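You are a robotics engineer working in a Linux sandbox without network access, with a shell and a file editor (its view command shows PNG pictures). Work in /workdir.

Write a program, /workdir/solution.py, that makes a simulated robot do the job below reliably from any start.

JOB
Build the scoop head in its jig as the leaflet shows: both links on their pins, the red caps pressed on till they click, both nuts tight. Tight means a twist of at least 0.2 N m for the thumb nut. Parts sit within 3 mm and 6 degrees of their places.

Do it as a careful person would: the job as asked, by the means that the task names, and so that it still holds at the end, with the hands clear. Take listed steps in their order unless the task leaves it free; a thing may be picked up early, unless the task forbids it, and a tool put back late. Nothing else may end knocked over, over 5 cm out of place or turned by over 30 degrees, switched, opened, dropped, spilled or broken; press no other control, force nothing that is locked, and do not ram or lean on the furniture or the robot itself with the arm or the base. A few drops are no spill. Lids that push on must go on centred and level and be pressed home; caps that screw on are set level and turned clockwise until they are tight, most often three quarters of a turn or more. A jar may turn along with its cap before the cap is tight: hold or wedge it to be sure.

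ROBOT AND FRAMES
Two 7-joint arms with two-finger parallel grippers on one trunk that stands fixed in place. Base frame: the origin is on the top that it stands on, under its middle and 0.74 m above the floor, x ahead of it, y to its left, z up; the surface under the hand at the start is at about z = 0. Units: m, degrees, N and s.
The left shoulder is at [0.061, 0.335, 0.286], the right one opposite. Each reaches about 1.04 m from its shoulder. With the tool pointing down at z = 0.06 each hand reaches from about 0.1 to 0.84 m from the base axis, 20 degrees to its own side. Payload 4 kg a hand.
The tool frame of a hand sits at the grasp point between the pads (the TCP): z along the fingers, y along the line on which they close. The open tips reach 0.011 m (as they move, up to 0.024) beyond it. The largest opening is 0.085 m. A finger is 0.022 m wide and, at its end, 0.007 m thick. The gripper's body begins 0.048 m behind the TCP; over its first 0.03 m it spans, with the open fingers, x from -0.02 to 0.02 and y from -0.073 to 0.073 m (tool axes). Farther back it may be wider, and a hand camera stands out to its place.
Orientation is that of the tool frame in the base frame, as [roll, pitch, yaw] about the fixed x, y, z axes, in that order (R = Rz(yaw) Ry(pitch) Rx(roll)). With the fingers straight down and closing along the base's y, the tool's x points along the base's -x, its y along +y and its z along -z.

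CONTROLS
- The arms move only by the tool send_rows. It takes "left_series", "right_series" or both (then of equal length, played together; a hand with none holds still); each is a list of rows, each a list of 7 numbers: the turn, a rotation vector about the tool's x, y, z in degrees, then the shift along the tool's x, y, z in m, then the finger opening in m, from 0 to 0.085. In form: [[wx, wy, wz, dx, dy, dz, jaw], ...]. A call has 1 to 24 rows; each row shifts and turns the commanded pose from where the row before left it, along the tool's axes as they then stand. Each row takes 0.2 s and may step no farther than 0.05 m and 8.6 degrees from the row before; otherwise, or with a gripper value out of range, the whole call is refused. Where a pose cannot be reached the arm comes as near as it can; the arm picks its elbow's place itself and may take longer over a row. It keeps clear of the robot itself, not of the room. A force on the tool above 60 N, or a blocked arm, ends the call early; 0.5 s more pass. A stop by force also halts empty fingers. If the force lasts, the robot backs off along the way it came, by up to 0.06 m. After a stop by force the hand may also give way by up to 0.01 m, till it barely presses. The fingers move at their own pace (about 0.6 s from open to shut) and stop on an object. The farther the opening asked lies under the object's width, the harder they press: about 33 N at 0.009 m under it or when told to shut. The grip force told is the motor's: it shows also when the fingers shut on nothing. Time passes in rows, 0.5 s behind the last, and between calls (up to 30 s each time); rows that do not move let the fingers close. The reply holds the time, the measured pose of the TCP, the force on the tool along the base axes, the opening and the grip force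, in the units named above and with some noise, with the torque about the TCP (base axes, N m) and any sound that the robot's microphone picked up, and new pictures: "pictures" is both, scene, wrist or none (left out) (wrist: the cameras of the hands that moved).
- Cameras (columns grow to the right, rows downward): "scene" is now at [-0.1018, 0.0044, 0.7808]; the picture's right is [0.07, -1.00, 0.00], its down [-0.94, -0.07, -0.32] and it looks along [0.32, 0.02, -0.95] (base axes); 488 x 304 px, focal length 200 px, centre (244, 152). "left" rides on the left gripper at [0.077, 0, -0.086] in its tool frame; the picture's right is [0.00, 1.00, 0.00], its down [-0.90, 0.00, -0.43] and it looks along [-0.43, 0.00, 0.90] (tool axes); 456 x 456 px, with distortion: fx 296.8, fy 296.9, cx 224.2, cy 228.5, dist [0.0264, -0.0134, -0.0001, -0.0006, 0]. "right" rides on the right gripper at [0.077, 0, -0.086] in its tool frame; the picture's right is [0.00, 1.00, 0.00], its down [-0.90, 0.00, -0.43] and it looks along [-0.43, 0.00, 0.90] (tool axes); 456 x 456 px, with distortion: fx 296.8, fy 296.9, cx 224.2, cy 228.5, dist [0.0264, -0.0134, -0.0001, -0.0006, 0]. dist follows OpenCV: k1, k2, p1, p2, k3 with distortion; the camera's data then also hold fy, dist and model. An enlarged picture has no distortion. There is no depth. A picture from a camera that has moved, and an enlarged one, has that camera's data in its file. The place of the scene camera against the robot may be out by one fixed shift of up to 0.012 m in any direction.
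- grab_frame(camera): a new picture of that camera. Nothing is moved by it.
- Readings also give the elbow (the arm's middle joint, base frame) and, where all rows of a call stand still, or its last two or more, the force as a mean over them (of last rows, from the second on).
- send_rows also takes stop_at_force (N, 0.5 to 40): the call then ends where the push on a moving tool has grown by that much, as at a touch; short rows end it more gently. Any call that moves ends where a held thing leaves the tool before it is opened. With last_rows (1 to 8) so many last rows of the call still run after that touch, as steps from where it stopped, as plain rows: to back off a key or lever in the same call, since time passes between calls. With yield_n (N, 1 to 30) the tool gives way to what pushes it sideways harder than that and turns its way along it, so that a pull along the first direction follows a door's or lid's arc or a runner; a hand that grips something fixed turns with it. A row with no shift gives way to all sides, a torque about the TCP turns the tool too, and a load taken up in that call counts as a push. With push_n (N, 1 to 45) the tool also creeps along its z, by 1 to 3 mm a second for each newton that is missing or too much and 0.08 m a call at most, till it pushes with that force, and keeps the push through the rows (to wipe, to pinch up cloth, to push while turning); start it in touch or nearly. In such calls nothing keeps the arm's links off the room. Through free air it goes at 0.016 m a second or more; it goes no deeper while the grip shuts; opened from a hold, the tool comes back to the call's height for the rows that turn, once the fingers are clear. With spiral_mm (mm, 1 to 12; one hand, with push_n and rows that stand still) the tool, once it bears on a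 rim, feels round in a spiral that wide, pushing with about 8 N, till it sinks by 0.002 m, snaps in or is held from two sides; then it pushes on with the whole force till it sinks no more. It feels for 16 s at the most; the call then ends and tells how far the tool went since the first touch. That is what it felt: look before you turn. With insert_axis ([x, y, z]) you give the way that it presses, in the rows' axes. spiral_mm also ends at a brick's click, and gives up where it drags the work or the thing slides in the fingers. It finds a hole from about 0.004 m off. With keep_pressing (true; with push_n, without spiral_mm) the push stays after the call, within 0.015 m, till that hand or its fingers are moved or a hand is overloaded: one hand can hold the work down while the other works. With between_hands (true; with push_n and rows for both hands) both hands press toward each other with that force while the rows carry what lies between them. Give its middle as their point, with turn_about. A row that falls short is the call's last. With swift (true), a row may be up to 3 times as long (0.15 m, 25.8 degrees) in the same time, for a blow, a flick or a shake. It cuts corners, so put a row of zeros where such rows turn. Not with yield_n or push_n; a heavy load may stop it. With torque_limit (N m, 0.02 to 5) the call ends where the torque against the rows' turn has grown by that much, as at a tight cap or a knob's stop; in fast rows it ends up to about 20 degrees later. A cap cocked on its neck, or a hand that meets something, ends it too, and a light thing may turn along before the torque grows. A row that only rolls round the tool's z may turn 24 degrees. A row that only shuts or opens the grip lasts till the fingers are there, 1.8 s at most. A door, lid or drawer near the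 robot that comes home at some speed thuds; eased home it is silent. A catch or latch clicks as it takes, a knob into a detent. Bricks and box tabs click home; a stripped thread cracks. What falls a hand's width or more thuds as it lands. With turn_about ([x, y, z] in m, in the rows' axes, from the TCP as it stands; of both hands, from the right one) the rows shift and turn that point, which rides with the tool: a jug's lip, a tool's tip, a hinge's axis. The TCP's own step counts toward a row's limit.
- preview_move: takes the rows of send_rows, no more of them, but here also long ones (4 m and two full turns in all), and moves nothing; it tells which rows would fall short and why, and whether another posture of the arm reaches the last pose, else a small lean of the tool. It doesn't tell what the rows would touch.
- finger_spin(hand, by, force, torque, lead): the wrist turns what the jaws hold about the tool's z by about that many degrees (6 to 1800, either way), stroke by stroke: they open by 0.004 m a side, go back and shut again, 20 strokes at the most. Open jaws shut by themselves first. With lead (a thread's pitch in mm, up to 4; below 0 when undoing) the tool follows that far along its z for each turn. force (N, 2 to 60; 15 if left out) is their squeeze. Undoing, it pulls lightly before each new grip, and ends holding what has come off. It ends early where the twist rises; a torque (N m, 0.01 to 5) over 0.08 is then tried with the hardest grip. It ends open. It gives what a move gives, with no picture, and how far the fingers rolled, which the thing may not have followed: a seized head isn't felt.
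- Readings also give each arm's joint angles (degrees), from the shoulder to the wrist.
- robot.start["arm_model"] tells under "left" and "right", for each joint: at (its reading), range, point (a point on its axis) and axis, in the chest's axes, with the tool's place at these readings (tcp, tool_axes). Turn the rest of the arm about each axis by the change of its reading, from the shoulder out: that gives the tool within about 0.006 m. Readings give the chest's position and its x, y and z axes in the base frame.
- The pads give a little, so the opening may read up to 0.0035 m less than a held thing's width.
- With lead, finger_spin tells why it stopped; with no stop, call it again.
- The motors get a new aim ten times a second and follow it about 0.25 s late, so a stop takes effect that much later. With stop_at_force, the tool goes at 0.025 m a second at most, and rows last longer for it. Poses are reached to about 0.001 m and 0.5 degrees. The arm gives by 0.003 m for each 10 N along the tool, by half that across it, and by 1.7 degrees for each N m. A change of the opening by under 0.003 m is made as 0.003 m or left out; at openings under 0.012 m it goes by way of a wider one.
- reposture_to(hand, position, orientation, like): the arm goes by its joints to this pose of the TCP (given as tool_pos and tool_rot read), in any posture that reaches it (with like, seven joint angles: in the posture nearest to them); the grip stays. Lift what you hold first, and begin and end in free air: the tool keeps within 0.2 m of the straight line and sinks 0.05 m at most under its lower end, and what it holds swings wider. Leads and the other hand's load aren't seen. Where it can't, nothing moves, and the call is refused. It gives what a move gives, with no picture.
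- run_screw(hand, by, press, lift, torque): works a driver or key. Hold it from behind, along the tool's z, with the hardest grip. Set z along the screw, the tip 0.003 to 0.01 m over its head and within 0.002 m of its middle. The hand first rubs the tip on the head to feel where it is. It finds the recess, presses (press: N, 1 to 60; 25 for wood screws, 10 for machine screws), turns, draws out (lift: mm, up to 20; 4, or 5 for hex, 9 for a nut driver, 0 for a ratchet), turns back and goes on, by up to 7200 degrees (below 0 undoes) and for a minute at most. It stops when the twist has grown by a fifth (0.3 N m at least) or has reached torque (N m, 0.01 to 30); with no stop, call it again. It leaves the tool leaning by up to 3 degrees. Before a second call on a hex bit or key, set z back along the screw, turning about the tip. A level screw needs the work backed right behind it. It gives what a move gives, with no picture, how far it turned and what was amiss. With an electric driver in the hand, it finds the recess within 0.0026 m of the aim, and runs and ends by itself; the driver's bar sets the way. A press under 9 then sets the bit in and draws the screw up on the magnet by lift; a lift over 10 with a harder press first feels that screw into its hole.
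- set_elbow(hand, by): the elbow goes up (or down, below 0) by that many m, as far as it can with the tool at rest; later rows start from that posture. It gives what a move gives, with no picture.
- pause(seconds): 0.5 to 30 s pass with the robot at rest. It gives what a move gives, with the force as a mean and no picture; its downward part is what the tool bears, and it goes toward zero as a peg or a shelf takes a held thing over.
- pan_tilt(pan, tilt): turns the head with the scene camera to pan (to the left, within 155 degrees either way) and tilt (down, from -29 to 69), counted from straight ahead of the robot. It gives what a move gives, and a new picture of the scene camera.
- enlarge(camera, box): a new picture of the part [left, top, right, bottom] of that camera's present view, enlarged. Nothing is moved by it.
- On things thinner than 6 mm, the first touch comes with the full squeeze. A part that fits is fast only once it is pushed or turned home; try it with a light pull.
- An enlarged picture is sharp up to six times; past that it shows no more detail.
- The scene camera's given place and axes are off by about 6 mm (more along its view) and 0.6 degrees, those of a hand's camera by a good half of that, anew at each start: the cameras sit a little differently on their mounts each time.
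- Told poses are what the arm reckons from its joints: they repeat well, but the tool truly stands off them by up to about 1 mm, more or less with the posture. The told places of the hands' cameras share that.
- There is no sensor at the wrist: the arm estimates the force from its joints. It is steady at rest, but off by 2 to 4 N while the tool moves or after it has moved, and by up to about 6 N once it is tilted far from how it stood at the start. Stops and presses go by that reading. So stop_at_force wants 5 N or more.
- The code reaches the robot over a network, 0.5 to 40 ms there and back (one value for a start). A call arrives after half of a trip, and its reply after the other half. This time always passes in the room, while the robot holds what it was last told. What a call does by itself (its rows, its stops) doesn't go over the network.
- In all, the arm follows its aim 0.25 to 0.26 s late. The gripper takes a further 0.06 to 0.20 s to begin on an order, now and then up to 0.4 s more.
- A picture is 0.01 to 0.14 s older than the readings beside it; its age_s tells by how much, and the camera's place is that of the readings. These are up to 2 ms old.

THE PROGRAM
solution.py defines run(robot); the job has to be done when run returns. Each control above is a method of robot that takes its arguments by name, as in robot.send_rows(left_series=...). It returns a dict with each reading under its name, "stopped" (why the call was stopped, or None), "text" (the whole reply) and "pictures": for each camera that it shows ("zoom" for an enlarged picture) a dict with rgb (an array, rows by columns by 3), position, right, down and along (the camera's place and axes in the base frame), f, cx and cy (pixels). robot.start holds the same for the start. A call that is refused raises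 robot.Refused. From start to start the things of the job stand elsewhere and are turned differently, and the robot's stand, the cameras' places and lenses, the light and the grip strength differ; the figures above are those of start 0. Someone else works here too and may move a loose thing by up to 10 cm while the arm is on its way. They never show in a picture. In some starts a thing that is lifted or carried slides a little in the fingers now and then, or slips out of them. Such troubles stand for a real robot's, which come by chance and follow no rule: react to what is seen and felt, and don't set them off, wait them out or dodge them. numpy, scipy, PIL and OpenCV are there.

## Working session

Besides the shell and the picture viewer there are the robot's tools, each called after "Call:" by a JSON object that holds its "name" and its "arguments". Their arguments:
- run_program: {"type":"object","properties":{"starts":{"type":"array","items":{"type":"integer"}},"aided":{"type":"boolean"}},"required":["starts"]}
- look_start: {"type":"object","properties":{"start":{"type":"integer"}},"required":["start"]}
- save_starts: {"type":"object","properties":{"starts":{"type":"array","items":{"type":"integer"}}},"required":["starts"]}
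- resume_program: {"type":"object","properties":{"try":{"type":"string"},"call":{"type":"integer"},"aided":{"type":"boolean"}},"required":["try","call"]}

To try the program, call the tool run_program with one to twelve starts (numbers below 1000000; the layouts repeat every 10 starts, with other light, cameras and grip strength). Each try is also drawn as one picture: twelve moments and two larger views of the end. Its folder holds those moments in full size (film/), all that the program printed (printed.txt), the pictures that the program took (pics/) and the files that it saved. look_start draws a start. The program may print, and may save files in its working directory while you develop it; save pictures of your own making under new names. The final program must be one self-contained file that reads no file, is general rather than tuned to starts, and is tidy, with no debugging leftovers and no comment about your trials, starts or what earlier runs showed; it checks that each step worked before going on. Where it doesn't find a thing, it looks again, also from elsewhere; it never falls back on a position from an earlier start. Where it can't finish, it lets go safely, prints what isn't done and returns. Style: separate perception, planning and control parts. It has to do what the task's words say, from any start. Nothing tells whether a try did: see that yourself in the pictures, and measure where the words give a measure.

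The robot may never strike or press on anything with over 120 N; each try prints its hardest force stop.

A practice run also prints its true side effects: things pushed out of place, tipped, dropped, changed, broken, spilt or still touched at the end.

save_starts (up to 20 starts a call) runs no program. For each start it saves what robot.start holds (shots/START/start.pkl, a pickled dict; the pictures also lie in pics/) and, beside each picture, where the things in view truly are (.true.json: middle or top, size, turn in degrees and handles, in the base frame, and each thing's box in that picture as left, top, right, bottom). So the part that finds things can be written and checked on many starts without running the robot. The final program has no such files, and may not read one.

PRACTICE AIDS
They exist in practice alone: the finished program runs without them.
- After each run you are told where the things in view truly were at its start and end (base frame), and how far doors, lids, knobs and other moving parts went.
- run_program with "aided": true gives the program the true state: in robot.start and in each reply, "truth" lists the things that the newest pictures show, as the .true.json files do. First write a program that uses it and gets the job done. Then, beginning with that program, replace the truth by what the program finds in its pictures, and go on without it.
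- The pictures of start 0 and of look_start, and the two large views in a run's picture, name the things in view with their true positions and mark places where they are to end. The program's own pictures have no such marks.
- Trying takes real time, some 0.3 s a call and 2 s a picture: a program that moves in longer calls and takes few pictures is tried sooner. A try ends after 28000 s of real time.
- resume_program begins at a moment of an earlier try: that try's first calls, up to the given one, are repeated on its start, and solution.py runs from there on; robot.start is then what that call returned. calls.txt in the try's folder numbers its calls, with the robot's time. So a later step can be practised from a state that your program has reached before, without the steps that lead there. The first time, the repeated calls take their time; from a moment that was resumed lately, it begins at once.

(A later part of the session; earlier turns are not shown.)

```bash
cd /workdir; cat src/60_control.py
```

```text
# =============================================================================
# Control
# =============================================================================

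class Trouble(Exception):
    """Something went wrong that another try may put right."""


class GiveUp(Exception):
    """The job cannot be finished."""


def camera_pose(picture):
    pose = shift(*1000 * np.asarray(picture["position"]))
    u, _, vt = np.linalg.svd(np.array([picture["right"], picture["down"], picture["along"]]).T)
    pose[:3, :3] = u @ vt
    return pose


class Hand:
    """One arm with its gripper and its camera."""

    AIM_STEP, AIM_TURN = 1.09, 0.5      # the arm takes its aims in steps of this size

    def __init__(self, rig, name):
        self.rig, self.name = rig, name
        start = rig.robot.start
        foot, shoulder = 1000 * (np.array(start["arm_model"][name]["point"][:2]) + start["chest position"])
        self.model = ArmModel(name, (*foot[:2], shoulder[2]))
        self.read(start)
        picture = start["pictures"][name]
        self.told_mount = self.mount = inv(self.tool) @ camera_pose(picture)
        self.lens = picture["f"], np.array([picture["cx"], picture["cy"]]), len(picture["rgb"])
        self.table_colour = None
        self.opening = WIDEST_OPENING
        self.held = None        # a Thing with its pose in the tool frame
        self.hold = None        # the way in which it was taken
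        self.calibrated = False
        self.waiting = False    # whether it stands out of the other's way

    def read(self, reply):
        value = lambda key: np.array(reply[f"{self.name}_{key}"], float)
        self.tool = shift(*1000 * value("tool_pos"))
        self.tool[:3, :3] = Rotation.from_euler("xyz", value("tool_rot"), degrees=True).as_matrix()
        self.joints, self.elbow = value("joint angles"), 1000 * value("elbow")
        self.force, self.torque, self.width = value("force"), value("torque"), 1000 * float(value("width"))

    @property
    def outline(self):
        """The hand and its load as balls in the tool frame."""
        balls = hand_balls(min(self.width, WIDEST_OPENING))
        return np.r_[balls, carry_balls(self.held.pose, self.held.shape.balls)] if self.held else balls

    @property
    def envelope(self):
        """The outline, with the fingers also where they are about to go."""
        return self.outline if self.held else np.r_[self.outline, finger_balls(self.opening)]

    @property
    def load(self):
        return Thing(self.held.shape, self.tool @ self.held.pose)

    @property
    def body(self):
        return np.r_[self.model.column, self.model.body(self.tool, self.outline, self.elbow)]

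    # ---- moving ----

    def send(self, steps, **options):
        """Plays steps (shift, turn) in the tool's axes. Returns the reply to the last call."""
        rows = [[*map(float, step[3:]), *(float(mm) / 1000 for mm in step[:3]), self.opening / 1000]
                for step in steps]
        for first in range(0, len(rows), 24):
            reply = self.rig.call("send_rows", **{f"{self.name}_series": rows[first:first + 24]}, **options)
            if reply["stopped"]:
                break
        return reply

    def follow(self, poses, **options):
        return self.send([to_step(inv(a) @ b) for a, b in zip([self.tool] + poses, poses)], **options)

    def line(self, goal, stride=25.0, **options):
        step = to_step(inv(self.tool) @ goal)
        count = math.ceil(max(np.linalg.norm(step[:3]), 5.5 * np.linalg.norm(step[3:]), 0.01) / stride)
        return self.follow([self.tool @ from_step(step * (i + 1) / count) for i in range(count)], **options)

    def error_to(self, goal):
        """The shift and the turn, about the base's axes, that are left to the goal."""
        return np.r_[goal[:3, 3] - self.tool[:3, 3], to_step(goal @ inv(self.tool))[3:]]

    def align(self, goal):
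        """Comes as close to a pose nearby as the arm's steps allow."""
        self.line(goal, 10)
        steps = np.repeat([self.AIM_STEP, self.AIM_TURN], 3)
        for _ in range(3):
            error = self.error_to(goal)
            error = np.round(error / steps) * steps * (abs(error) > 0.6 * steps)
            if not error.any():
                break
            self.line(shift(*self.tool[:3, 3] + error[:3]) @ from_step([0, 0, 0, *error[3:]])
                      @ shift(*-self.tool[:3, 3]) @ self.tool)

    def lower(self, by, force, stride=5.0):
        """Goes straight down until it meets that force. Returns whether it did."""
        return bool(self.line(raised(self.tool, -by), stride, stop_at_force=force)["stopped"])

    def feel(self, way, force):
        """Slides along a short way, given in the base frame, while pushing lightly down."""
        step = np.r_[way @ self.tool[:3, :3] / 2, 0, 0, 0]
        return self.send([step, step], push_n=force)

    def rise(self, level=SAFE_LEVEL, gently=0.0):
        if gently:
            self.line(raised(self.tool, gently), 4)
        goal = lifted(self.tool, self.outline, level)
        if goal[2, 3] > self.tool[2, 3] + 1:
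            self.line(goal, 20)

    def set_opening(self, opening):
        self.opening = float(np.clip(opening, 0, WIDEST_OPENING))
        return self.send([np.zeros(6)])

    def release(self, play):
        """Opens the fingers that much wider than the part."""
        self.set_opening(self.hold.width + play)
        self.held = None

    def spin(self, torque):
        """Turns a nut clockwise for a while and lets go. Returns the twist that it met, or 0."""
        reply = self.rig.call("finger_spin", hand=self.name, by=1800, force=15, torque=torque, lead=NUT_PITCH)
        self.held, self.opening = None, self.width
        reason = reply["stopped"] or ""
        slipping = re.search(r"about ([\d.]+) N m", reason)
        return torque if "rose to the torque" in reason else float(slipping[1]) if slipping else 0.0

    def tidy_posture(self, room):
        """Brings the elbow back on top, which the plans count on, if there is room for that."""
        posture = self.model.posture(self.tool)
        if posture is None or (math.dist(self.elbow, self.model.frames(posture)[0]) < 75 and not (
                (abs(self.joints) > 135) & (abs(self.joints) > abs(posture) + 8))[::2].any()):
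            return True
        hand = self.outline
        least = min(0.0, room.clearance(self.tool, hand, self.elbow) - 3)
        for joints in np.linspace(self.joints, posture, 9)[1:-1]:
            elbow, tool = self.model.frames(joints)
            if room.clearance(tool, hand, elbow) < least or room.low_clearance(tool, hand) < 10:
                return False
        try:
            self.rig.call("reposture_to", hand=self.name, position=(self.tool[:3, 3] / 1000).tolist(),
                          orientation=Rotation.from_matrix(self.tool[:3, :3]).as_euler("xyz", degrees=True).tolist(),
                          like=posture.tolist())
        except Trouble:
            return False
        return True

    def fly(self, route, room):
        """Follows a route through the air and checks that it got there."""
        for leg in route:
            for part in np.array_split(np.arange(len(leg)), math.ceil(len(leg) / 14)):
                goal = leg[part[-1]]
                reply = self.follow([leg[i] for i in part])
                self.check_load()
                error = self.error_to(goal)
                if reply["stopped"] or np.linalg.norm(error[:3]) > 8 or np.linalg.norm(error[3:]) > 3:
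                    raise Trouble(f"the {self.name} arm fell short on its way")
                self.tidy_posture(room)

    def check_load(self):
        if self.held and abs(self.width - self.hold.width + 1) > 4:
            lost, self.held = self.held, None
            raise Trouble(f"the {lost.shape.name} slipped out")

    # ---- looking ----

    def picture(self, target=None, half_size=0.0):
        """A view of that much round a target, or of all that the camera sees."""
        focal, centre, size = self.lens
        half, middle = size // 2, np.array([size // 2] * 2)
        if target is not None:
            seen = carry(inv(self.tool @ self.mount), target)
            half = int(np.clip(focal * half_size / seen[2], size / 12, size / 2))
            middle = np.clip(centre + focal * seen[:2] / seen[2], half, size - half).astype(int)
        box = [int(edge) for edge in (*middle - half, *middle + half)]
        picture = self.rig.robot.enlarge(camera=self.name, box=box)["pictures"]["zoom"]
        self.tool[:3, :3] = (camera_pose(picture) @ inv(self.told_mount))[:3, :3]
        if target is None:
            self.table_colour = table_colour(picture["rgb"])
        opening = self.hold.width + 0.5 if self.held else min(self.width, WIDEST_OPENING)
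        own = carry_balls(self.tool, hand_balls(opening) + (0, 0, 0, 1))
        others = np.r_[MAST, self.model.column, self.rig.other(self).body] + (0, 0, 0, 3)
        return View(picture["rgb"], self.tool @ self.mount, picture["f"],
                    (picture["cx"] - 0.5, picture["cy"] - 0.5), self.table_colour, np.r_[own, others])


class Rig:
    """The robot: its two hands and its head camera."""

    def __init__(self, robot):
        self.robot = robot
        self.hands = [Hand(self, "left"), Hand(self, "right")]
        self.sounds = []
        self.head_offset = np.zeros(3)

    def other(self, hand):
        return self.hands[hand is self.hands[0]]

    def call(self, control, **arguments):
        try:
            reply = getattr(self.robot, control)(**arguments)
        except self.robot.Refused as refusal:
            raise Trouble(f"{control} was refused: {refusal}") from refusal
        for hand in self.hands:
            hand.read(reply)
        self.sounds += [line for line in reply["text"].splitlines() if line.startswith("heard")]
        return reply

    def heard_click(self):
        return any("snap" in sound or "click" in sound for sound in self.sounds)

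    def overview(self):
        """The head camera's view, put together from enlarged tiles."""
        height, width = self.robot.start["pictures"]["scene"]["rgb"].shape[:2]
        w, h = width // 4, height // 4
        tiles = [[self.robot.enlarge(camera="scene", box=[w * i, h * j, w * i + w, h * j + h])["pictures"]["zoom"]
                  for i in range(4)] for j in range(4)]
        rgb = np.vstack([np.hstack([tile["rgb"] for tile in row]) for row in tiles])
        first = tiles[0][0]
        balls = np.concatenate([MAST] + [hand.body for hand in self.hands]) + (0, 0, 0, 8)
        return View(rgb, shift(*self.head_offset) @ camera_pose(first), first["f"],
                    (first["cx"] - 0.5, first["cy"] - 0.5), table_colour(rgb), balls)
```

```bash
cd /workdir; cat src/70_job.py
```

```text
# =============================================================================
# The job
# =============================================================================

@dataclass
class Step:
    """One part of the leaflet's order. Poses and heights are in the jig's frame."""
    name: str
    shape: Shape
    seat: object                # gives the part's pose from the parts fitted so far
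    entry: float                # the top of what it goes over
    finish: object              # what brings it home and lets go, once it is over its pins
    short: tuple = (0, 0, 0)    # where it is lowered to, counted from its seat
    rests: bool = True          # whether it bears on something there


TIGHT, TIGHTENING = 0.3, 0.4    # N m, with a margin for the wrist's reckoning
FEELING_PATH = np.r_[[(0, 1.3), (0, 0), (0, -1.4), (1.3, 0), (-1.3, 0)], circle(0, 0, 2.5, 6)[:, ::-1],
                     circle(0, 0, 3.6, 8)[:, ::-1]]


def jaw_pin(fitted, side):
    return carry(fitted[JAWS[side].name].pose, (JAW_PIN[0], side * JAW_PIN[1], 0))[:2]


def link_seat(fitted, side):
    """Between the slider's pin and the jaw's, true to the jaw's, which it meets first."""
    front, back = jaw_pin(fitted, side), carry(fitted["slider"].pose, (0, side * SLIDER_PIN_Y, 0))[:2]
    along = (front - back) / math.dist(front, back)
    return flat(*front - along * LINK_SPAN / 2, LINK_LEVEL, math.degrees(math.atan2(along[1], along[0])))


def leaflet_steps():
    sides, studs = {"left": 1, "right": -1}.items(), dict(zip(("front", "back"), STUD_XS)).items()
    pin_top = PLATE_TOP + JAW_PIN_TOP
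    return [
        Step("left jaw", JAWS[1], lambda _: flat(0, PIVOT_Y, PLATE_TOP, 0.6), PIVOT_TOP, Job.let_go),
        Step("right jaw", JAWS[-1], lambda _: flat(0, -PIVOT_Y, PLATE_TOP, -0.6), PIVOT_TOP, Job.press_down,
             (0, 0, 7.5), rests=False),
        *(Step(f"{name} bush", BUSH, lambda _, x=x: shift(x, 0, BLOCK_TOP), STUD_TOP, Job.let_go)
          for name, x in studs),
        Step("slider", SLIDER, lambda _: shift(SLIDER_X, 0, BLOCK_TOP), STUD_TOP, Job.push_forward, (-4, 0, 0)),
        *(Step(f"{name} link", LINK, lambda fitted, s=side: link_seat(fitted, s), pin_top, Job.let_go)
          for name, side in sides),
        *(Step(f"{name} cap", CAP, lambda fitted, s=side: shift(*jaw_pin(fitted, s), CAP_LEVEL), pin_top,
               Job.snap_on, (0, 0, 1)) for name, side in sides),
        Step("cover", COVER, lambda _: shift(z=COVER_LEVEL), STUD_TOP, Job.let_go),
        *(Step(f"{name} nut", NUT, lambda _, x=x: shift(x, 0, NUT_LEVEL), STUD_TOP, Job.screw_down, (0, 0, 5.2))
          for name, x in studs)]


class Worker:
    """Moves the hands about the table, looks for things and carries them."""

    def __init__(self, robot):
        self.rig = Rig(robot)
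        view = self.rig.overview()
        self.scene = Scene(view)
        self.scene.update(view)

    # ---- getting about ----

    def room(self, hand, leave_out=(), as_if_alone=False):
        other = self.rig.other(hand)
        return Room(hand.model, self.scene, other.model.column if as_if_alone else other.body, leave_out)

    def route(self, hand, goal, as_if_alone=False, thorough=True):
        room = self.room(hand, as_if_alone=as_if_alone)
        return find_route(room, hand.tool, goal, hand.envelope, 35 if hand.held else 45, thorough)

    def go_over(self, hand, pose):
        """Takes a hand through the air to a pose, or as near above it as is safe.

        The other arm makes way if it has to, also for the way down from there.
        """
        goal = lifted(pose, hand.envelope)
        bulk = hand.envelope[::6] + (0, 0, 0, 10)
        below = hand.model.body(pose if hand.model.slack(pose) > -180 else goal, bulk)
        hand.tidy_posture(self.room(hand))
        other = self.rig.other(hand)
        route = self.route(hand, goal, thorough=False)
        if route is None or ball_gap(below, other.body[len(other.model.column):]) < 10:
            route = self.route(hand, goal, as_if_alone=True)
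            if route is None:
                raise Trouble(f"no way was found for the {hand.name} arm")
            self.make_way(other, np.concatenate(
                [below] + [hand.model.body(stop, bulk) for leg in route for stop in leg[::-2]]))
        hand.waiting = False
        hand.fly(route, self.room(hand))

    def make_way(self, hand, sweep):
        """Takes an arm out of the way of some balls."""
        hand.tidy_posture(self.room(hand))
        poses = waiting_poses(self.room(hand), hand.tool, hand.envelope, sweep,
                              (self.scene.jig or self.scene.table).pose)
        for thorough, pose in itertools.product((False, True), poses[:5]):
            route = self.route(hand, pose, thorough=thorough)
            if route is not None:
                hand.waiting = True
                return hand.fly(route, self.room(hand))
        raise Trouble(f"the {hand.name} arm could not make way")

    # ---- looking ----

    def look(self, hand, points, attitude, distance=225.0):
        """A wide view of some points, from about that attitude."""
        candidates = sorted([shift(*-attitude[:3, 3]) @ attitude, *attitudes(30, (0, 20, 40))],
                            key=lambda other: angle_between(attitude, other) + 180 - lean_of(other))
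        room = self.room(hand, as_if_alone=True)
        for pose in itertools.islice(viewpoints(room, hand.mount, hand.outline, points, distance, candidates), 4):
            with suppress(Trouble):
                self.go_over(hand, pose)
                return hand.picture()
        raise Trouble(f"the {hand.name} hand found no place to look from")

    def calibrate(self, hand):
        """Learns how the hand's camera sits, from several views of the jig."""
        scene, sightings = self.scene, []
        points = carry(scene.jig.pose, at_height(rectangle(-130, 70, -40, 40), 20))
        poses = list(viewpoints(self.room(hand, as_if_alone=True), hand.mount, hand_balls(WIDEST_OPENING), points, 270,
                                attitudes(30, (0, 20, 35)), 10))
        hand.opening, before = WIDEST_OPENING, scene.jig.centre
        for pose in sorted(spread_out(poses, 4), key=lambda pose: hand.model.to_polar(pose)[5]):
            with suppress(Trouble):
                self.go_over(hand, pose)
                view = hand.picture()
                guess = scene.jig.pose if sightings else search_colours(view, JIG, carry(scene.jig.pose, JIG.anchor), 40)
                fit = fit_edges([view], JIG, guess, firmness(8, 8, 8, 1, 1, 3), 8, solids_of(scene.assembly()[1:]))
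                if fit.support > 0.45:
                    sightings.append((hand.tool.copy(), fit))
                    scene.jig.pose = fit.pose
        if len(sightings) < 2:
            raise Trouble(f"the {hand.name} camera did not find the jig")
        hand.mount, scene.jig.pose = calibrate(hand.mount, scene.jig.pose, sightings)
        if not self.rig.other(hand).calibrated:
            self.rig.head_offset = (scene.jig.centre - before) * (1, 1, 0)
            scene.correct(self.rig.head_offset)
        hand.calibrated = True

    def search(self, found):
        """Looks over the parts of the table not yet seen, then over all of it, until `found()`."""
        scene = self.scene
        for _ in range(2):
            hidden = solids_of(scene.assembly()[:1] + [scene.leaflet] * bool(scene.leaflet))
            scene.seen |= hidden.distance(scene.cells + (0, 0, 5)) < 10
            while not found() and not scene.seen.all():
                cells = np.flatnonzero(~scene.seen)
                options = [(hand, *search_view(self.room(hand, as_if_alone=True), hand.mount, hand.outline,
                                               scene.cells[cells])) for hand in self.rig.hands]
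                hand, pose, seen = max(options, key=lambda option: option[2].sum())
                if seen.sum() < 3:
                    break
                scene.seen[cells[seen]] = True
                with suppress(Trouble):
                    self.go_over(hand, pose)
                    scene.update(hand.picture())
            if found():
                return
            scene.seen[:] = False
            scene.update(self.rig.overview())
        if not found():
            raise GiveUp("a part is nowhere to be seen")

    def look_at_part(self, hand, plan):
        """Finds the plan's part again from close by."""
        part = plan.part
        view = self.look(hand, carry(part.pose, part.shape.marks[::5]), plan.grasp)
        self.scene.update(view)
        found = self.scene.nearest(part.shape, part.centre, 150)
        if found is None or found is part:
            if found:
                self.scene.loose.remove(part)
            raise Trouble(f"the {part.shape.name} is not where it was")
        return found, view

    def look_at_load(self, hand):
        """Measures how the part lies in the fingers."""
        held = hand.held
        pose = hand.tool @ held.pose
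        view = hand.picture(carry(pose, held.shape.centre), held.shape.radius + 14)
        yaw = 3 if held.shape in JAWS.values() else 0.5 if held.shape.symmetry else 0.1
        fit = fit_edges([view], held.shape, hand.tool @ held.pose, firmness(1.5, 0.5, 0.8, 0.3, 0.7, yaw), 2)
        held.pose = inv(hand.tool) @ fit.pose
        return view

    # ---- choosing ----

    def choose(self, parts, seat, hands, aside=False):
        """The best plan to get one of these parts to the seat, or to a place from which it can get there."""
        def effort(hand, plan):
            spins = [hand.model.to_polar(pose)[5] for pose in (hand.tool, plan.grasp, plan.goal @ plan.hold)]
            return (abs(np.diff(spins)).sum() / 20 + apart(plan.grasp, shift(*hand.model.shoulder)) / 60
                    + 8 * hand.waiting + 8 * (not hand.calibrated))

        shape = parts[0].shape
        seat = self.scene.jig.pose @ seat
        ways = {hand: seatings(self.room(hand, parts, True), shape, seat) for hand in self.rig.hands}
        rooms = {(hand, part): self.room(hand, [part], True) for hand in self.rig.hands for part in parts}
        plans = [(hand, plan) for hand in hands for part in parts if not aside
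                 for plan in direct_plans(rooms[hand, part], part, ways[hand])]
        plans.sort(key=lambda item: effort(*item) - item[1].merit)
        staged = ((hand, plan) for part in parts for plan in staging_plans(
            [rooms[hand, part] for hand in self.rig.hands], self.scene, part, list(ways.values()))
            for hand in hands if hand.model is plan.arm)
        for hand, plan in itertools.chain(plans[:4], itertools.islice(staged, 12)):
            if can_carry(rooms[hand, plan.part], plan):
                return hand, plan
        raise Trouble(f"no way was found to take the {shape.name}")

    # ---- handling ----

    def pick(self, hand, plan, first_view):
        part, shape = plan.part, plan.part.shape
        over = shape.height - shape.grip.top + shape.grip.depth + 10
        hand.opening = plan.opening
        self.go_over(hand, plan.grasp)
        hand.line(raised(plan.grasp, over), 20)
        view = hand.picture(part.centre, shape.radius + 12)
        others = solids_of([thing for thing in self.scene.loose if thing is not part and thing.shape is not BOARD]
                           + self.scene.assembly()).grown(-1)
        part.pose = measure_loose([first_view, view], part, others).pose
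        share, sureness = colour_match(view, part)
        if sureness < 0.55:
            raise Trouble(f"the {shape.name} has moved")
        hand.align(raised(plan.grasp, over))
        if hand.lower(hand.tool[2, 3] - plan.grasp[2, 3], 8):
            raise Trouble(f"the fingers met something at the {shape.name}")
        hand.set_opening(0)
        pose = inv(hand.tool) @ part.pose @ plan.spin
        slip = to_step(plan.hold @ pose)
        slip[[1, 3, 5]] = 0, 0, slip[5] * (shape in JAWS.values())
        hand.held = Thing(shape, inv(plan.hold) @ from_step(slip))
        self.scene.loose.remove(part)
        hand.check_load()
        hand.rise(gently=8)
        hand.check_load()

    def put_down(self, hand, pose):
        """Sets the held part on the table, after a look whether the place is still free."""
        held = hand.held
        self.go_over(hand, pose @ inv(held.pose))
        view = hand.picture()
        self.look_at_load(hand)
        view.blank_out(hand.load, 4)
        self.scene.update(view)
        goal = pose @ inv(held.pose)
        if self.room(hand).low_clearance(goal, hand.outline) < 5:
            raise Trouble(f"the place for the {held.shape.name} is taken")
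        hand.line(raised(goal, 25), 20)
        if hand.lower(20, 8):
            raise Trouble(f"the {held.shape.name} met something on its way down")
        hand.lower(8, 6, 1.5)
        self.scene.loose.append(Thing(held.shape, pose))
        hand.release(8)
        hand.rise(gently=16)

    def lay_aside(self, hand):
        """Puts the held part down at some free place."""
        for _ in range(3):
            room, load = self.room(hand, as_if_alone=True), hand.load
            turns = (best_turn(room, load.shape, place, inv(hand.held.pose), 8, 1)
                     for place in free_poses(self.scene, load, load.centre))
            for goal in itertools.islice((goal for ease, goal in turns if ease > 5), 1):
                with suppress(Trouble):
                    self.put_down(hand, goal)
            if not hand.held:
                return
            hand.rise()

    def fetch(self, shape, seat, seats):
        """Gets a part of this kind into a hand that can seat it. Returns the hand and its plan.

        A part that lies on top of it is moved first; `seats` tells where each kind goes in the end.
        """
        scene = self.scene
        for _ in range(6):
            self.search(lambda: scene.of_kind(shape))
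            parts = scene.of_kind(shape)
            riders = scene.riders(parts[0])[:1] if shape is COVER else []
            wanted = seats[riders[0].shape] if riders else seat
            hand, plan = self.choose(riders or parts, wanted, self.rig.hands, bool(riders))
            if not hand.calibrated:
                self.calibrate(hand)
            part, view = self.look_at_part(hand, plan)
            if scene.riders(part):
                continue
            try:
                hand, plan = self.choose([part], wanted, [hand], bool(riders))
            except Trouble:
                continue
            self.pick(hand, plan, view)
            if plan.direct:
                return hand, plan
            self.put_down(hand, plan.goal)
        raise Trouble(f"the {shape.name} could not be brought to the jig")


class Job(Worker):
    """The steps of the leaflet."""

    # ---- getting a part over its pins ----

    def landing(self, step, spin=0.0):
        """The pose in the jig that a part is lowered to; a round part may be turned as is handy."""
        return shift(*step.short) @ step.seat(self.scene.fitted) @ turn(2, 0 if step.shape.symmetry else spin)

    def aim(self, hand, step, spin):
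        """Looks at the jig and the held part. Returns the tool's pose with the part lowered."""
        scene, held = self.scene, hand.held
        landing = self.landing(step, spin)
        aside = shift(y=14 * np.sign(landing[1, 3]) * (step.shape is LINK))
        self.go_over(hand, scene.jig.pose @ landing @ aside @ inv(held.pose))
        views = [hand.picture(), self.look_at_load(hand)]
        if not scene.measure_jig(views, hand.load.solids):
            raise Trouble("the jig is not where it was")
        if step.shape in (LINK, CAP):
            scene.measure_linkage(views, hand.load.solids)
        return scene.jig.pose @ self.landing(step, spin) @ inv(held.pose)

    def slide_on(self, hand, step, goal):
        """Lowers the part over its pins, feeling for them where it catches. Returns whether it is down."""
        def height():
            return hand.tool[2, 3] - goal[2, 3]

        hand.lower(height() + 3 * step.rests, 8, 3)
        for way in np.diff(FEELING_PATH, axis=0, prepend=0):
            before = height()
            if before < 2:
                break
            hand.feel(self.scene.jig.pose[:3, :2] @ way, 6)
            if 2 < height() < before - 1.5:
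                hand.lower(height() + 3 * step.rests, 12, 3)
        hand.check_load()
        return height() < 2

    def insert(self, hand, step, spin):
        for _ in range(3):
            goal = self.aim(hand, step, spin)
            hand.line(lifted(goal, hand.outline), 20)
            hand.align(raised(goal, step.entry - self.landing(step)[2, 3] + 3))
            if self.slide_on(hand, step, goal):
                return
            hand.rise(gently=6)
        raise Trouble(f"the {step.name} did not go on")

    # ---- bringing it home ----

    def let_go(self, hand, step):
        hand.release(6)

    def push_forward(self, hand, step):
        """Moves the slider along its slots until it stops against the bushes."""
        jig = self.scene.jig.pose
        hand.line(raised(hand.tool, 1))
        hand.line(jig @ shift(9) @ inv(jig) @ hand.tool, 1.5, stop_at_force=7)
        hand.release(6)

    def press_down(self, hand, step):
        """Lets go of a jaw that leaves the fingers no room, and pushes it down with a tip on each side of its pin."""
        grip, opening = step.shape.grip, 9.0
        hand.release(3)
        hand.line(raised(hand.tool, grip.depth + 4), 5)
        hand.set_opening(opening)
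        top = (self.scene.jig.pose @ step.seat(self.scene.fitted))[2, 3] + grip.top + tip_reach(opening)
        hand.lower(hand.tool[2, 3] - top + 3, 10, 3)

    def snap_on(self, hand, step):
        """Presses a cap until it is heard to click."""
        for _ in range(3):
            if not self.rig.heard_click():
                hand.lower(5, 12, 1.5)
        hand.release(6)
        if not self.rig.heard_click():
            raise GiveUp(f"the {step.name} did not click")

    def screw_down(self, hand, step):
        """Turns a nut down its stud until it is tight."""
        hand.line(raised(hand.tool, 1))
        for _ in range(8):
            twist = hand.spin(TIGHTENING)
            if twist >= TIGHT:
                return
        raise GiveUp(f"the {step.name} did not get tight")

    # ---- the whole job ----

    def inspect(self, hand, step):
        """Looks at a part that has been put in."""
        scene = self.scene
        part = scene.fitted[step.name]
        view = self.look(hand, carry(scene.jig.pose @ part.pose, part.shape.marks[::5]), hand.tool, 170)
        scene.measure_jig([view])
        scene.measure_linkage([view])
        scene.measure_fitted([view], step.name, firmness(1, 1, 1, 0.3, 0.3, 1))

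    def do(self, step):
        scene = self.scene
        seats = {NUT: shift(STUD_XS[0], 0, NUT_LEVEL)}
        hand, plan = self.fetch(step.shape, self.landing(step), seats)
        self.finish(hand, step, yaw_of(inv(scene.jig.pose) @ plan.goal))

    def finish(self, hand, step, spin):
        self.rig.sounds.clear()
        self.insert(hand, step, spin)
        step.finish(self, hand, step)
        self.scene.fitted[step.name] = Thing(step.shape, step.seat(self.scene.fitted))
        hand.rise(gently=16)
        self.inspect(hand, step)

    def recover(self):
        """Brings the hands up into free air, with nothing in them."""
        for hand in self.rig.hands:
            hand.rise(gently=8 * (lowest(hand.tool, hand.outline) < SAFE_LEVEL - 5))
            if hand.held:
                self.lay_aside(hand)

    def run(self):
        steps = leaflet_steps()
        try:
            self.search(lambda: self.scene.jig)
            for step in steps:
                for _ in range(6):
                    try:
                        if step.name not in self.scene.fitted:
                            self.do(step)
                    except Trouble as trouble:
                        print(f"{step.name}: {trouble}")
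                        self.recover()
                if step.name not in self.scene.fitted:
                    raise GiveUp(f"the {step.name} is not in its place")
        except GiveUp as reason:
            self.recover()
            left = [step.name for step in steps if step.name not in self.scene.fitted]
            print(f"Stopped, as {reason}. Not done: {', '.join(left)}.")
        else:
            print("The scoop head is built.")
        for hand in self.rig.hands:
            with suppress(Trouble):
                hand.rise(180)


def run(robot):
    Job(robot).run()
```

```bash
cd /workdir; cat dev/hook.py dev/dry.py dev/cfg.py dev/build.py dev/lg.sh dev/ed.py; cat dev/dbg.py | head -40; ls dev; ls; ls runs 2>/dev/null | tail
```

```text
# ---------------- dev hook ----------------
import pickle, os, time, traceback, json, io, functools
np.set_printoptions(precision=2,suppress=True,linewidth=220,legacy='1.25')
CFG=json.load(open('/workdir/dev/cfg.json'))
_G=globals(); _T0=time.time(); _LOG=open('log.txt','w'); _N=[0]; _LAST={}; _SHOTS=[]
def log(*a): print(f'[{_N[0]} {time.time()-_T0:.0f}s t={_LAST.get("time",0):.0f}]',*a,file=_LOG,flush=True)
class Proxy:
    def __init__(s,r): s.__dict__['r']=r
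    def __getattr__(s,n):
        f=getattr(s.r,n)
        if n in('start','Refused'): return f
        def g(**k):
            _N[0]+=1
            try: r=f(**k)
            except Exception as e:
                log('  REFUSED',n,e); raise
            if 'time' in r: _LAST.update(r)
            if n not in('enlarge',):
                h='left' if 'left_series' in k or k.get('hand')=='left' else 'right'
                o={a:b for a,b in k.items() if a not in('left_series','right_series','hand','position','orientation','like')}
                rows=k.get(h+'_series')
                extra=[l for l in r['text'].split('\n') if l.strip() and not l.startswith(('time','left_','right_','chest','head pan'))]
                log('  .',n,h[0],len(rows) if rows else '',o or '',np.array(r[h+'_tool_pos'])*1000,np.array(r[h+'_tool_rot']),'w',round(r[h+'_width']*1000,1),'F',np.array(r[h+'_force']),'|',' '.join(extra)[:400])
            return r
        return g
_SH={s.name:s for s in [JIG,BOARD,LEAFLET,*PARTS_LIST]}
class _P(pickle.Pickler):
    def persistent_id(s,o):
        if isinstance(o,Shape): return ('shape',o.name)
        if isinstance(o,Proxy): return ('robot','')
        if isinstance(o,type) and _G.get(o.__name__) is o and o.__module__==Job.__module__: return ('cls',o.__name__)
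def _load(path,robot):
    class U(pickle.Unpickler):
        def persistent_load(s,p): return _SH[p[1]] if p[0]=='shape' else robot if p[0]=='robot' else _G[p[1]]
    return U(open(path,'rb')).load()
def save(name,obj): 
    os.makedirs('st',exist_ok=True); _P(open(f'st/{_N[0]:04d}_{name.replace(" ","_")}.pkl','wb')).dump(obj)
def desc(p): return f'({p[0,3]:.1f},{p[1,3]:.1f},{p[2,3]:.1f} yaw {yaw_of(p):.1f} lean {lean_of(p):.1f})'
def overlay(v,things,name):
    k=1.5 if len(v.rgb)<600 else 1
    im=cv2.resize(v.rgb,None,fx=k,fy=k,interpolation=cv2.INTER_CUBIC);im=(255*(im/255.)**.7).astype(np.uint8)
    for t in things:
        eye=carry(inv(t.pose),v.eye);e=t.shape.edges_from(eye);e=e[~t.shape.solids.grown(-.15).hide(eye,e[:,:3])]
        P=carry(t.pose,e[:,:3]);P=P[~balls_hide(v.robot_balls,v.eye,P)]
        for u in v.project(P):
            if abs(u).max()<4000: cv2.circle(im,(int(((u[0]+.5)*k-.5)*16),int(((u[1]+.5)*k-.5)*16)),16,(255,0,255),-1,cv2.LINE_AA,4)
    os.makedirs('ov',exist_ok=True); cv2.imwrite(f'ov/{v.n:04d}_{name.replace(" ","_")}.png',im[...,::-1])
_vinit=View.__init__
def _vi(s,*a):
    _vinit(s,*a); s.n=_N[0]
    if CFG.get('views',1): save('view',dict(s.__dict__))
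View.__init__=_vi
_fit=fit_edges; _QUIET=[0]
def fit_edges(views,shape,guess,prior,reach,others=Solids()):
    f=_fit(views,shape,guess,prior,reach,others)
    if not _QUIET[0]:
        log('    fit',shape.name,[v.n for v in views],desc(f.pose),'d',to_step(inv(guess)@f.pose),'sup',round(f.support,2))
        for v in views[-1:]: overlay(v,[Thing(shape,f.pose)],shape.name)
        if CFG.get('views',1): save('fit_'+shape.name,([v.n for v in views],shape,guess,prior,reach,others.pieces,f.pose))
    return f
_upd=Scene.update
def _u(s,v):
    _QUIET[0]+=1; t=time.time(); _upd(s,v); _QUIET[0]-=1
    log('  update',round(time.time()-t,1),'s','; '.join(f'{t.shape.name} {t.centre[0]:.0f},{t.centre[1]:.0f},{t.pose[2,3]:.0f}' for t in s.loose)); overlay(v,s.loose+s.assembly(),'scene')
Scene.update=_u
def trace(cls,name,show=lambda r:''):
    f=getattr(cls,name)
    @functools.wraps(f)
    def g(s,*a,**k):
        t=time.time(); log(name,*[getattr(x,'name',None) or (desc(x) if isinstance(x,np.ndarray) and x.shape==(4,4) else '') for x in a])
        try: r=f(s,*a,**k)
        except (Trouble,GiveUp) as e:
            if not getattr(e,'logged',0): log('  !!',type(e).__name__,e); e.logged=1
            raise
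        x=show(r)
        if x: log(f'  {name} ->',x,f'{time.time()-t:.1f}s')
        return r
    setattr(cls,name,g)
def dplan(r):
    h,p=r; return f'{h.name} {p.part.shape.name} at {desc(p.part.pose)} grasp {desc(p.grasp)} open {p.opening} merit {p.merit:.0f} direct {p.direct} goal {desc(p.goal)}'
for n in CFG.get('trace',[]):
    if hasattr(Job,n): trace(Job,n,dplan if n=='choose' else lambda r:'')
_cal=calibrate
def calibrate(m,j,s):
    r=_cal(m,j,s); log('  calib',to_step(inv(m)@r[0]),desc(r[1]),[to_step(inv(r[1])@t@r[0]@inv(t@m)@f.pose) for t,f in s]); return r
_do=Job.do
class Halt(BaseException): pass
def _d(s,step):
    save('job_'+step.name,s); log('=== STEP',step.name)
    if step.name==CFG.get('stop'): raise Halt
    return _do(s,step)
Job.do=_d
_fin=Job.finish
def _f(s,hand,step,seat):
    save('held_'+step.name,(s,hand,step.name,seat))
    if step.name==CFG.get('hold'): raise Halt
    return _fin(s,hand,step,seat)
Job.finish=_f
_tidy=Hand.tidy_posture
def _t(s,room):
    p=s.model.posture(s.tool)
    if 0: log('    drift',np.round(s.joints-p),'q',np.round(s.joints),'elbow',round(math.dist(s.elbow,s.model.frames(p)[0])))
    return _tidy(s,room)
Hand.tidy_posture=_t
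def run(robot):
    robot=Proxy(robot)
    try:
        if CFG.get('resume'):
            _N[0]=int(os.path.basename(CFG['resume'])[:4]); job=_load(CFG['resume'],robot)
            if isinstance(job,tuple):
                job,hand,name,seat=job; step=[x for x in leaflet_steps() if x.name==name][0]
                _G.update(hand=hand,step=step,seat=seat)
                if not CFG.get('exec'):
                    try: job.finish(hand,step,seat)
                    except Trouble: job.recover()
        else: job=Job(robot)
        if CFG.get('exec'): exec(open(CFG['exec']).read(),{**_G,'job':job,'robot':robot})
        else: job.run()
    except Halt: print('halt')
    except Exception:
        log(traceback.format_exc()); print(traceback.format_exc()[-500:])
    print('calls',_N[0],'real',round(time.time()-_T0),'sim',_LAST.get('time'))
"""dry run of the job's planning, with true poses in place of pictures"""
import os; os.environ['OMP_NUM_THREADS']='1'; os.environ['OPENBLAS_NUM_THREADS']='1'
from off import *
from top import top
import sol,copy,traceback,types
def base_scenes():
    f='/workdir/dev/dry_scenes.pkl'
    if not os.path.exists(f):
        out={}
        for s in range(10):
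            st,v=mosaic(10+s);sc=Scene(v);sc.update(v)
            st={k:x for k,x in st.items()}; st['pictures']={k:{**p,'rgb':np.zeros((456,1))} for k,p in st['pictures'].items()}
            out[s]=(st,sc.table.pose,sc.table.half,sc.leaflet.pose,sc.jig.pose,[(t.shape.name,t.pose) for t in sc.loose],v.pose)
        pickle.dump(out,open(f,'wb'))
    return pickle.load(open(f,'rb'))
B=base_scenes()
class World:
    def __init__(w,i,j,seed):
        w.rng=rng=np.random.default_rng(seed); w.start,tp,half,lp,jp,_,w.head=copy.deepcopy(B[i])
        w.table=Table(tp,half);w.leaflet=Thing(LEAFLET,lp);w.jig=Thing(JIG,jp)
        things=[Thing(SH[n],jp@inv(B[j][4])@p) for n,p in B[j][5]]
        w.things=[]
        for t in sorted(things,key=lambda t:-t.shape.radius):
            if i==j or (t.pose[2,3]<5 and w.ok(t)): w.things.append(t)
            elif t.pose[2,3]>5 and any(o.shape in(BOARD,COVER) and o.solids.distance([(*t.centre[:2],4)])[0]<0 for o in w.things): w.things.append(t)
        for sh,n in PARTS_LIST.items():
            while sum(t.shape is sh for t in w.things)<n:
                r,a=rng.uniform(150,480),rng.uniform(0,360)
                t=Thing(sh,flat(*carry(jp@turn(2,a),(r,0,0))[:2],0,rng.uniform(0,360)))
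                if w.ok(t): w.things.append(t)
        w.time=0;w.calls=0;w.events=[]
    def ok(w,t):
        p=carry(t.pose,t.shape.corners)*(1,1,0)+(0,0,4)
        p=np.r_[p,carry(t.pose,t.shape.marks)*(1,1,0)+(0,0,4)]
        if w.table.inset(p).min()<30: return False
        if solids_of([w.jig,w.leaflet]+[o for o in w.things if o is not t]).distance(p).min()<22: return False
        return ball_gap(np.c_[p,np.zeros(len(p))],np.r_[[(0,0,0,60),(60,330,0,75),(60,-330,0,75)]])>0
def install(w,verbose):
    def hread(s,r):
        if hasattr(s,'tool'): return
        _read(s,r)
    def send(s,steps,**o):
        for st in steps:
            s.tool=s.tool@from_step(st); w.time+=.2
            if s.model.slack(s.tool)<-6: w.events.append(f'unreachable {s.name} {desc(s.tool)} {s.model.slack(s.tool):.0f}')
        w.time+=.6;w.calls+=1
        q=s.model.posture(s.tool)
        if q is not None: s.joints=q;s.elbow=s.model.frames(q)[0]
        ball=np.r_[s.model.limb_balls(s.tool,s.elbow)[2:],carry_balls(s.tool,s.outline)]
        g=min(ball_gap(ball,s.rig.other(s).body),ball_gap(ball,MAST),(w.leaflet.solids.distance(ball[:,:3])-ball[:,3]).min())
        if g<0: w.events.append(f'collision {s.name} {desc(s.tool)} {g:.0f}')
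        if s.opening==0:
            if not getattr(s,'got',None):
                t=min((t for t in w.things if t.shape.grip),key=lambda t:t.solids.distance([carry(s.tool,(0,0,22))])[0])
                s.got=(t,inv(s.tool)@t.pose);w.things.remove(t);s.width=t.shape.grip.width
        else:
            if getattr(s,'got',None):
                t,rel=s.got;s.got=None;t.pose=s.tool@rel
                if t.pose[2,3]<18: w.things.append(t)
            s.width=s.opening
        return {'stopped':None}
    def fview(eye,pose,balls,test):
        v=types.SimpleNamespace(eye=eye,pose=pose,blank_out=lambda *a:None)
        v.shows=lambda P:test(P)&~balls_hide(balls,eye,P)&~w.leaflet.solids.hide(eye,P); return v
    def picture(s,target=None,half=0):
        cam=s.tool@s.mount
        def test(P):
            x=carry(inv(cam),P);return (abs(x[:,:2]).max(1)<.76*x[:,2])&(x[:,2]<600)
        return fview(cam[:3,3],cam,np.r_[MAST,s.model.column,s.rig.other(s).body,carry_balls(s.tool,finger_balls(s.width))],test)
    def overview(s): return fview(w.head[:3,3],w.head,np.concatenate([MAST[:-3][MAST[:-3,2]<700]]+[h.body for h in s.hands]),lambda P:np.ones(len(P),bool))
    def sinit(s,v):
        s.table,s.leaflet,s.jig,s.loose,s.fitted=w.table,w.leaflet,Thing(JIG,w.jig.pose.copy()),[],{}
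        s.cells=s.table.grid(20);s.seen,s.bare=np.zeros((2,len(s.cells)),bool)
    def update(s,v):
        vis=lambda t:v.shows(carry(t.pose,t.shape.marks)).mean()
        found=[Thing(t.shape,t.pose.copy()) for t in w.things if vis(t)>.6]
        s.loose=[t for t in s.loose if vis(t)<.95 and not any(f.shape is t.shape and math.dist(f.centre,t.centre)<25+t.shape.radius/2 for f in found)]+found
        placed=[p.shape for p in s.fitted.values()]
        for sh,n in {**PARTS_LIST,BOARD:2}.items():
            for st in s.of_kind(sh)[::-1][n-placed.count(sh):]: s.loose.remove(st)
        shown=v.shows(s.cells);s.seen|=shown&np.all([v.shows(s.cells+(*d,10)) for d in circle(0,0,22,4)],0)
        s.bare[shown]=solids_of(w.things+[w.jig,w.leaflet]).distance(s.cells[shown]+(0,0,3))>9
    def look_at_part(s,hand,plan):
        if w.rng.random()<w.pmove:
            t=min(w.things,key=lambda t:math.dist(t.centre,plan.part.centre));old=t.pose
            if t.pose[2,3]<5 and not (t.shape is COVER and any(3<o.pose[2,3]<12 for o in w.things)):
                t.pose=shift(*w.rng.uniform(-70,70,2))@old@turn(2,w.rng.uniform(-20,20))
                if not w.ok(t): t.pose=old
        return _lap(s,hand,plan)
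    H=sol.Hand;H.read=hread;H.send=send;H.picture=picture;H.tidy_posture=lambda s,r:True
    H.spin=lambda s,t:(s.release(12),t)[1]
    sol.Rig.overview=overview;sol.Rig.heard_click=lambda s:True
    sol.Scene.__init__=sinit;sol.Scene.update=update
    sol.fit_edges=lambda v,sh,g,*a:Fit(g,np.eye(6),1.0)
    sol.measure_loose=lambda v,p,o:Fit(p.pose,np.eye(6),1.0)
    sol.search_colours=lambda *a:w.jig.pose;sol.colour_match=lambda *a:(1,1);sol.calibrate=lambda m,j,s:(m,j)
    H.lower=lambda s,by,f,stride=5:(s.line(raised(s.tool,-by),stride),False)[1]
    sol.Worker.look_at_part=look_at_part
    def choose(s,*a,**k):
        r=_choose(s,*a,**k);h,p=r
        if verbose: print(f'   {w.time:.0f}s choose {h.name} {p.part.shape.name} {desc(p.part.pose)} grasp {desc(p.grasp)} merit {p.merit:.0f} direct {p.direct}')
        w.staged+=.5*(not p.direct);return r
    sol.Worker.choose=choose
    for n in ('verify',):
        if hasattr(sol.Job,n): setattr(sol.Job,n,lambda *a:True)
_read=sol.Hand.read;_lap=sol.Worker.look_at_part;_choose=sol.Worker.choose
def dry(i,j,seed=0,verbose=False,pmove=.2):
    w=World(i,j,seed);w.pmove=pmove;w.staged=0;install(w,verbose);out=[]
    sol.print=lambda *a:(out.append(' '.join(map(str,a))),verbose and print('>>',*a))
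    t=time.process_time();job=sol.Job(types.SimpleNamespace(start=w.start))
    try: job.run()
    except Exception: out.append(traceback.format_exc()[-600:])
    ok=out[-1].startswith('The scoop')
    msgs=[m for k,m in enumerate(out[:-1]) if 'not where' not in m and m not in out[:k]]
    print(i,j,seed,'OK ' if ok else 'FAIL',f'sim {w.time:.0f} cpu {time.process_time()-t:.0f} staged {w.staged}',msgs[:4] or '',w.events[:2] or '','' if ok else out[-1][-400:].split('Not done')[0],flush=True)
    return w,job,ok
def _d(a): return dry(*a)[2]
if __name__=='__main__':
    from multiprocessing import Pool
    a=sys.argv[1:]
    if a[0]=='same': L=[(i,i,int(a[1])) for i in range(10)]
    elif a[0]=='mix':
        r=np.random.default_rng(int(a[1]));L=[(k%10,int(r.integers(10)),int(a[1])) for k in range(int(a[2]))]
    else:
        w,job,ok=dry(*map(int,a),verbose=True)
        sheet([top(job.scene,[(h.model,h.tool) for h in job.rig.hands],k=.55,extra=w.things)],c=1);sys.exit()
    with Pool(2) as p: R=p.map(_d,L,1)
    print(sum(R),'of',len(R))
import json,sys,subprocess
c=dict(trace='calibrate search look_at_part look_at_load choose pick put_down aim slide_on insert make_way lay_aside'.split())
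for a in sys.argv[1:]:
    k,v=a.split('=');c[k]=int(v) if v.isdigit() else v
json.dump(c,open('/workdir/dev/cfg.json','w'))
subprocess.run(['python3','/workdir/dev/build.py','hook'])
import glob,sys
def source(hook=None):
    s='\n\n'.join(open(f).read().rstrip('\n')+'\n' for f in sorted(glob.glob('/workdir/src/*.py')))
    if hook: s+='\n\n'+'\n'.join(open(f'/workdir/dev/{h}.py').read() for h in hook)
    return s
if __name__=='__main__':
    open('/workdir/solution.py','w').write(source(sys.argv[1:]))
    open('/workdir/dev/sol.py','w').write(source())
#!/bin/bash
# lg.sh RUN [from] [to] : log without joint hints
f=$(ls -d /workdir/runs/$1* | head -1)/log.txt
sed -e 's/\(left\|right\) joints allow a turn about the tool.s z of: \[[^]]*\]//; s/ \+/ /g; s/send_rows/sr/; s/stop_at_force/saf/; s/| *$//' $f | awk -v a=${2:-0} -v b=${3:-99999} '{ if (match($0,/^\[[0-9]+/)) n=substr($0,2,RLENGTH-1)+0; if (n>=a && n<=b) print }' | cut -c1-${W:-260}
def sub(f,a,b):
    f='/workdir/src/'+[x for x in __import__('os').listdir('/workdir/src') if x.startswith(f)][0]
    s=open(f).read(); assert s.count(a)==1,(f,a,s.count(a)); open(f,'w').write(s.replace(a,b))
def cut(f,a,b,new):
    f='/workdir/src/'+[x for x in __import__('os').listdir('/workdir/src') if x.startswith(f)][0]
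    s=open(f).read(); assert s.count(a)==1,(f,a,s.count(a)); i=s.index(a); j=s.index(b,i+1) if b else len(s); open(f,'w').write(s[:i]+new+s[j:])
from dry import *
def why(room,T,hand):
    a=room.arm;q=a.posture(T)
    if q is None: return 'unreach'
    h=carry_balls(T,hand);body=np.r_[h,a.limb_balls(T)[2:]]
    return f'q {q.round()} slack {a.slack(T):.0f} balls {ball_gap(body,room.balls):.0f} col {ball_gap(h,a.column)-8:.0f} tall {(room.tall.gaps(body[:,:3])-body[:,3]).min(1).round()} inset {room.table.inset(T[:3,3]):.0f} low {room.low_clearance(T,hand):.1f}'
def explain(job,shape,seat,n=3):
    for p in job.scene.of_kind(shape):
        print('part',desc(p.pose))
        for h in job.rig.hands:
            room=job.room(h,[p],True)
            print(h.name,'seatings',[(round(c),desc(g@hh)) for hh,c,g in seatings(room,p.shape,job.scene.jig.pose@seat)])
            L=sorted([(approach_ease(room,p.pose@sp@hold,shape.grip.width+6),k,p.pose@sp@hold) for k,(hold,c) in enumerate(holds(p.shape,[0,15,-15,25,-25,35,-35,45,-45,55,-55])) for sp in same_turns(shape)],key=lambda x:-x[0])
            for e,k,T in L[:n]: print('  ',round(e,1),desc(T),why(room,T,hand_balls(shape.grip.width+6)))
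_e.py
_t.py
base.py
build.py
cfg.json
cfg.py
colstat.py
dbg.py
dry.py
dry_scenes.pkl
ed.py
fp.pkl
fp.py
fp2.py
hook.py
jigfit.pkl
jigfit2.pkl
lg.sh
m_jig.py
m_jig2.py
m_parts.py
m_parts2.py
meas.py
mont.py
off.py
scenes.pkl
sol.py
src_024
t1.py
t_plan.py
t_scene.py
top.py
tri.py
x1.py
dev
pics
runs
shots
solution.py
src
start0
023_start23
024_start31
024_start32
024_start33
024_start34
024_start35
024_start36
024_start37
024_start38
024_start39
```

```bash
cd /workdir; cat dev/off.py | head -60
```

```text
"""offline helpers"""
import pickle,sys,time,numpy as np,cv2
sys.path.insert(0,'/workdir/dev')
from sol import *
np.set_printoptions(precision=1,suppress=True,linewidth=200,legacy='1.25')
def tool_of(r,h):
    T=shift(*np.array(r[h+'_tool_pos'])*1000);T[:3,:3]=Rotation.from_euler('xyz',r[h+'_tool_rot'],degrees=True).as_matrix();return T
def cam_of(p):
    T=shift(*np.array(p['position'])*1000);U,_,V=np.linalg.svd(np.array([p['right'],p['down'],p['along']]).T);T[:3,:3]=U@V;return T
ARMS={h:ArmModel(h,(60,y,286)) for h,y in(('left',330),('right',-330))}
def robot_balls(st):
    b=[MAST]
    for h,a in ARMS.items():
        T=tool_of(st,h);b+=[a.column,a.limb_balls(T,np.array(st[h+'_elbow'])*1000),carry_balls(T,hand_balls(st[h+'_width']*1000))]
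    return np.concatenate(b)
def mosaic(s):
    st,t=pickle.load(open(f'/workdir/runs/011_start{s}/tiles.pkl','rb'))
    im=np.vstack([np.hstack([z['rgb'] for z in t[4*r:4*r+4]]) for r in range(4)])
    return st,View(im,cam_of(t[0]),t[0]['f'],(t[0]['cx']-.5,t[0]['cy']-.5),table_colour(im),robot_balls(st)+(0,0,0,8))
PAL=[(BLUE,(60,90,140)),(NEUTRAL,(130,130,130)),(WOOD,(170,130,80)),(PALE,(230,230,230)),(DARK,(20,20,20)),(GREEN,(0,200,0)),(ORANGE,(255,120,0)),(RED,(255,0,0)),(YELLOW,(255,255,0)),(BLOCKED,(90,0,90))]
def flagpic(v):
    o=np.zeros(v.rgb.shape,np.uint8);o[:]=(0,255,255)
    for f,c in PAL:o[v.flags&f>0]=c
    return o
def draw(v,things,im=None,k=1,col=(255,0,255),label=True):
    if im is None:
        im=cv2.resize(v.rgb,None,fx=k,fy=k,interpolation=cv2.INTER_CUBIC);im=(255*(im/255.)**.7).astype(np.uint8)
    for t in things:
        eye=carry(inv(t.pose),v.eye);e=t.shape.edges_from(eye);e=e[~t.shape.solids.grown(-.15).hide(eye,e[:,:3])]
        for u in v.project(carry(t.pose,e[:,:3])):
            if abs(u).max()<4000: cv2.circle(im,(int(((u[0]+.5)*k-.5)*16),int(((u[1]+.5)*k-.5)*16)),16,col,-1,cv2.LINE_AA,4)
        u=v.project(t.centre)*k
        if label and abs(u).max()<4000: cv2.putText(im,t.shape.name,(int(u[0])+12,int(u[1])-12),0,.5,(255,255,0),1)
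    return im
def sheet(ims,out='/workdir/pics/a.png',c=2,w=None):
    ims=[cv2.resize(i,(w,int(w*i.shape[0]/i.shape[1])),interpolation=cv2.INTER_AREA) if w else i for i in ims]
    H=max(i.shape[0] for i in ims);W=max(i.shape[1] for i in ims)
    ims=[np.pad(i,((0,H-i.shape[0]),(0,W-i.shape[1]),(0,0))) for i in ims]
    while len(ims)%c: ims.append(ims[0]*0)
    cv2.imwrite(out,np.vstack([np.hstack(ims[i:i+c]) for i in range(0,len(ims),c)])[...,::-1])
import sol,glob,os
SH={s.name:s for s in [JIG,BOARD,LEAFLET,*PARTS_LIST]}
def load(path):
    class U(pickle.Unpickler):
        def persistent_load(s,p): return SH[p[1]] if p[0]=='shape' else None if p[0]=='robot' else getattr(sol,p[1])
    return U(open(path,'rb')).load()
def rundir(r): return sorted(glob.glob(f'/workdir/runs/{r}*'))[0]
def view(r,n):
    d=load(f'{rundir(r)}/st/{n:04d}_view.pkl');return View(d['rgb'],d['pose'],d['focal'],d['centre'],d['table'],d['robot_balls'])
def desc(p): return f'({p[0,3]:.1f},{p[1,3]:.1f},{p[2,3]:.1f} yaw {yaw_of(p):.1f} lean {lean_of(p):.1f})'
```

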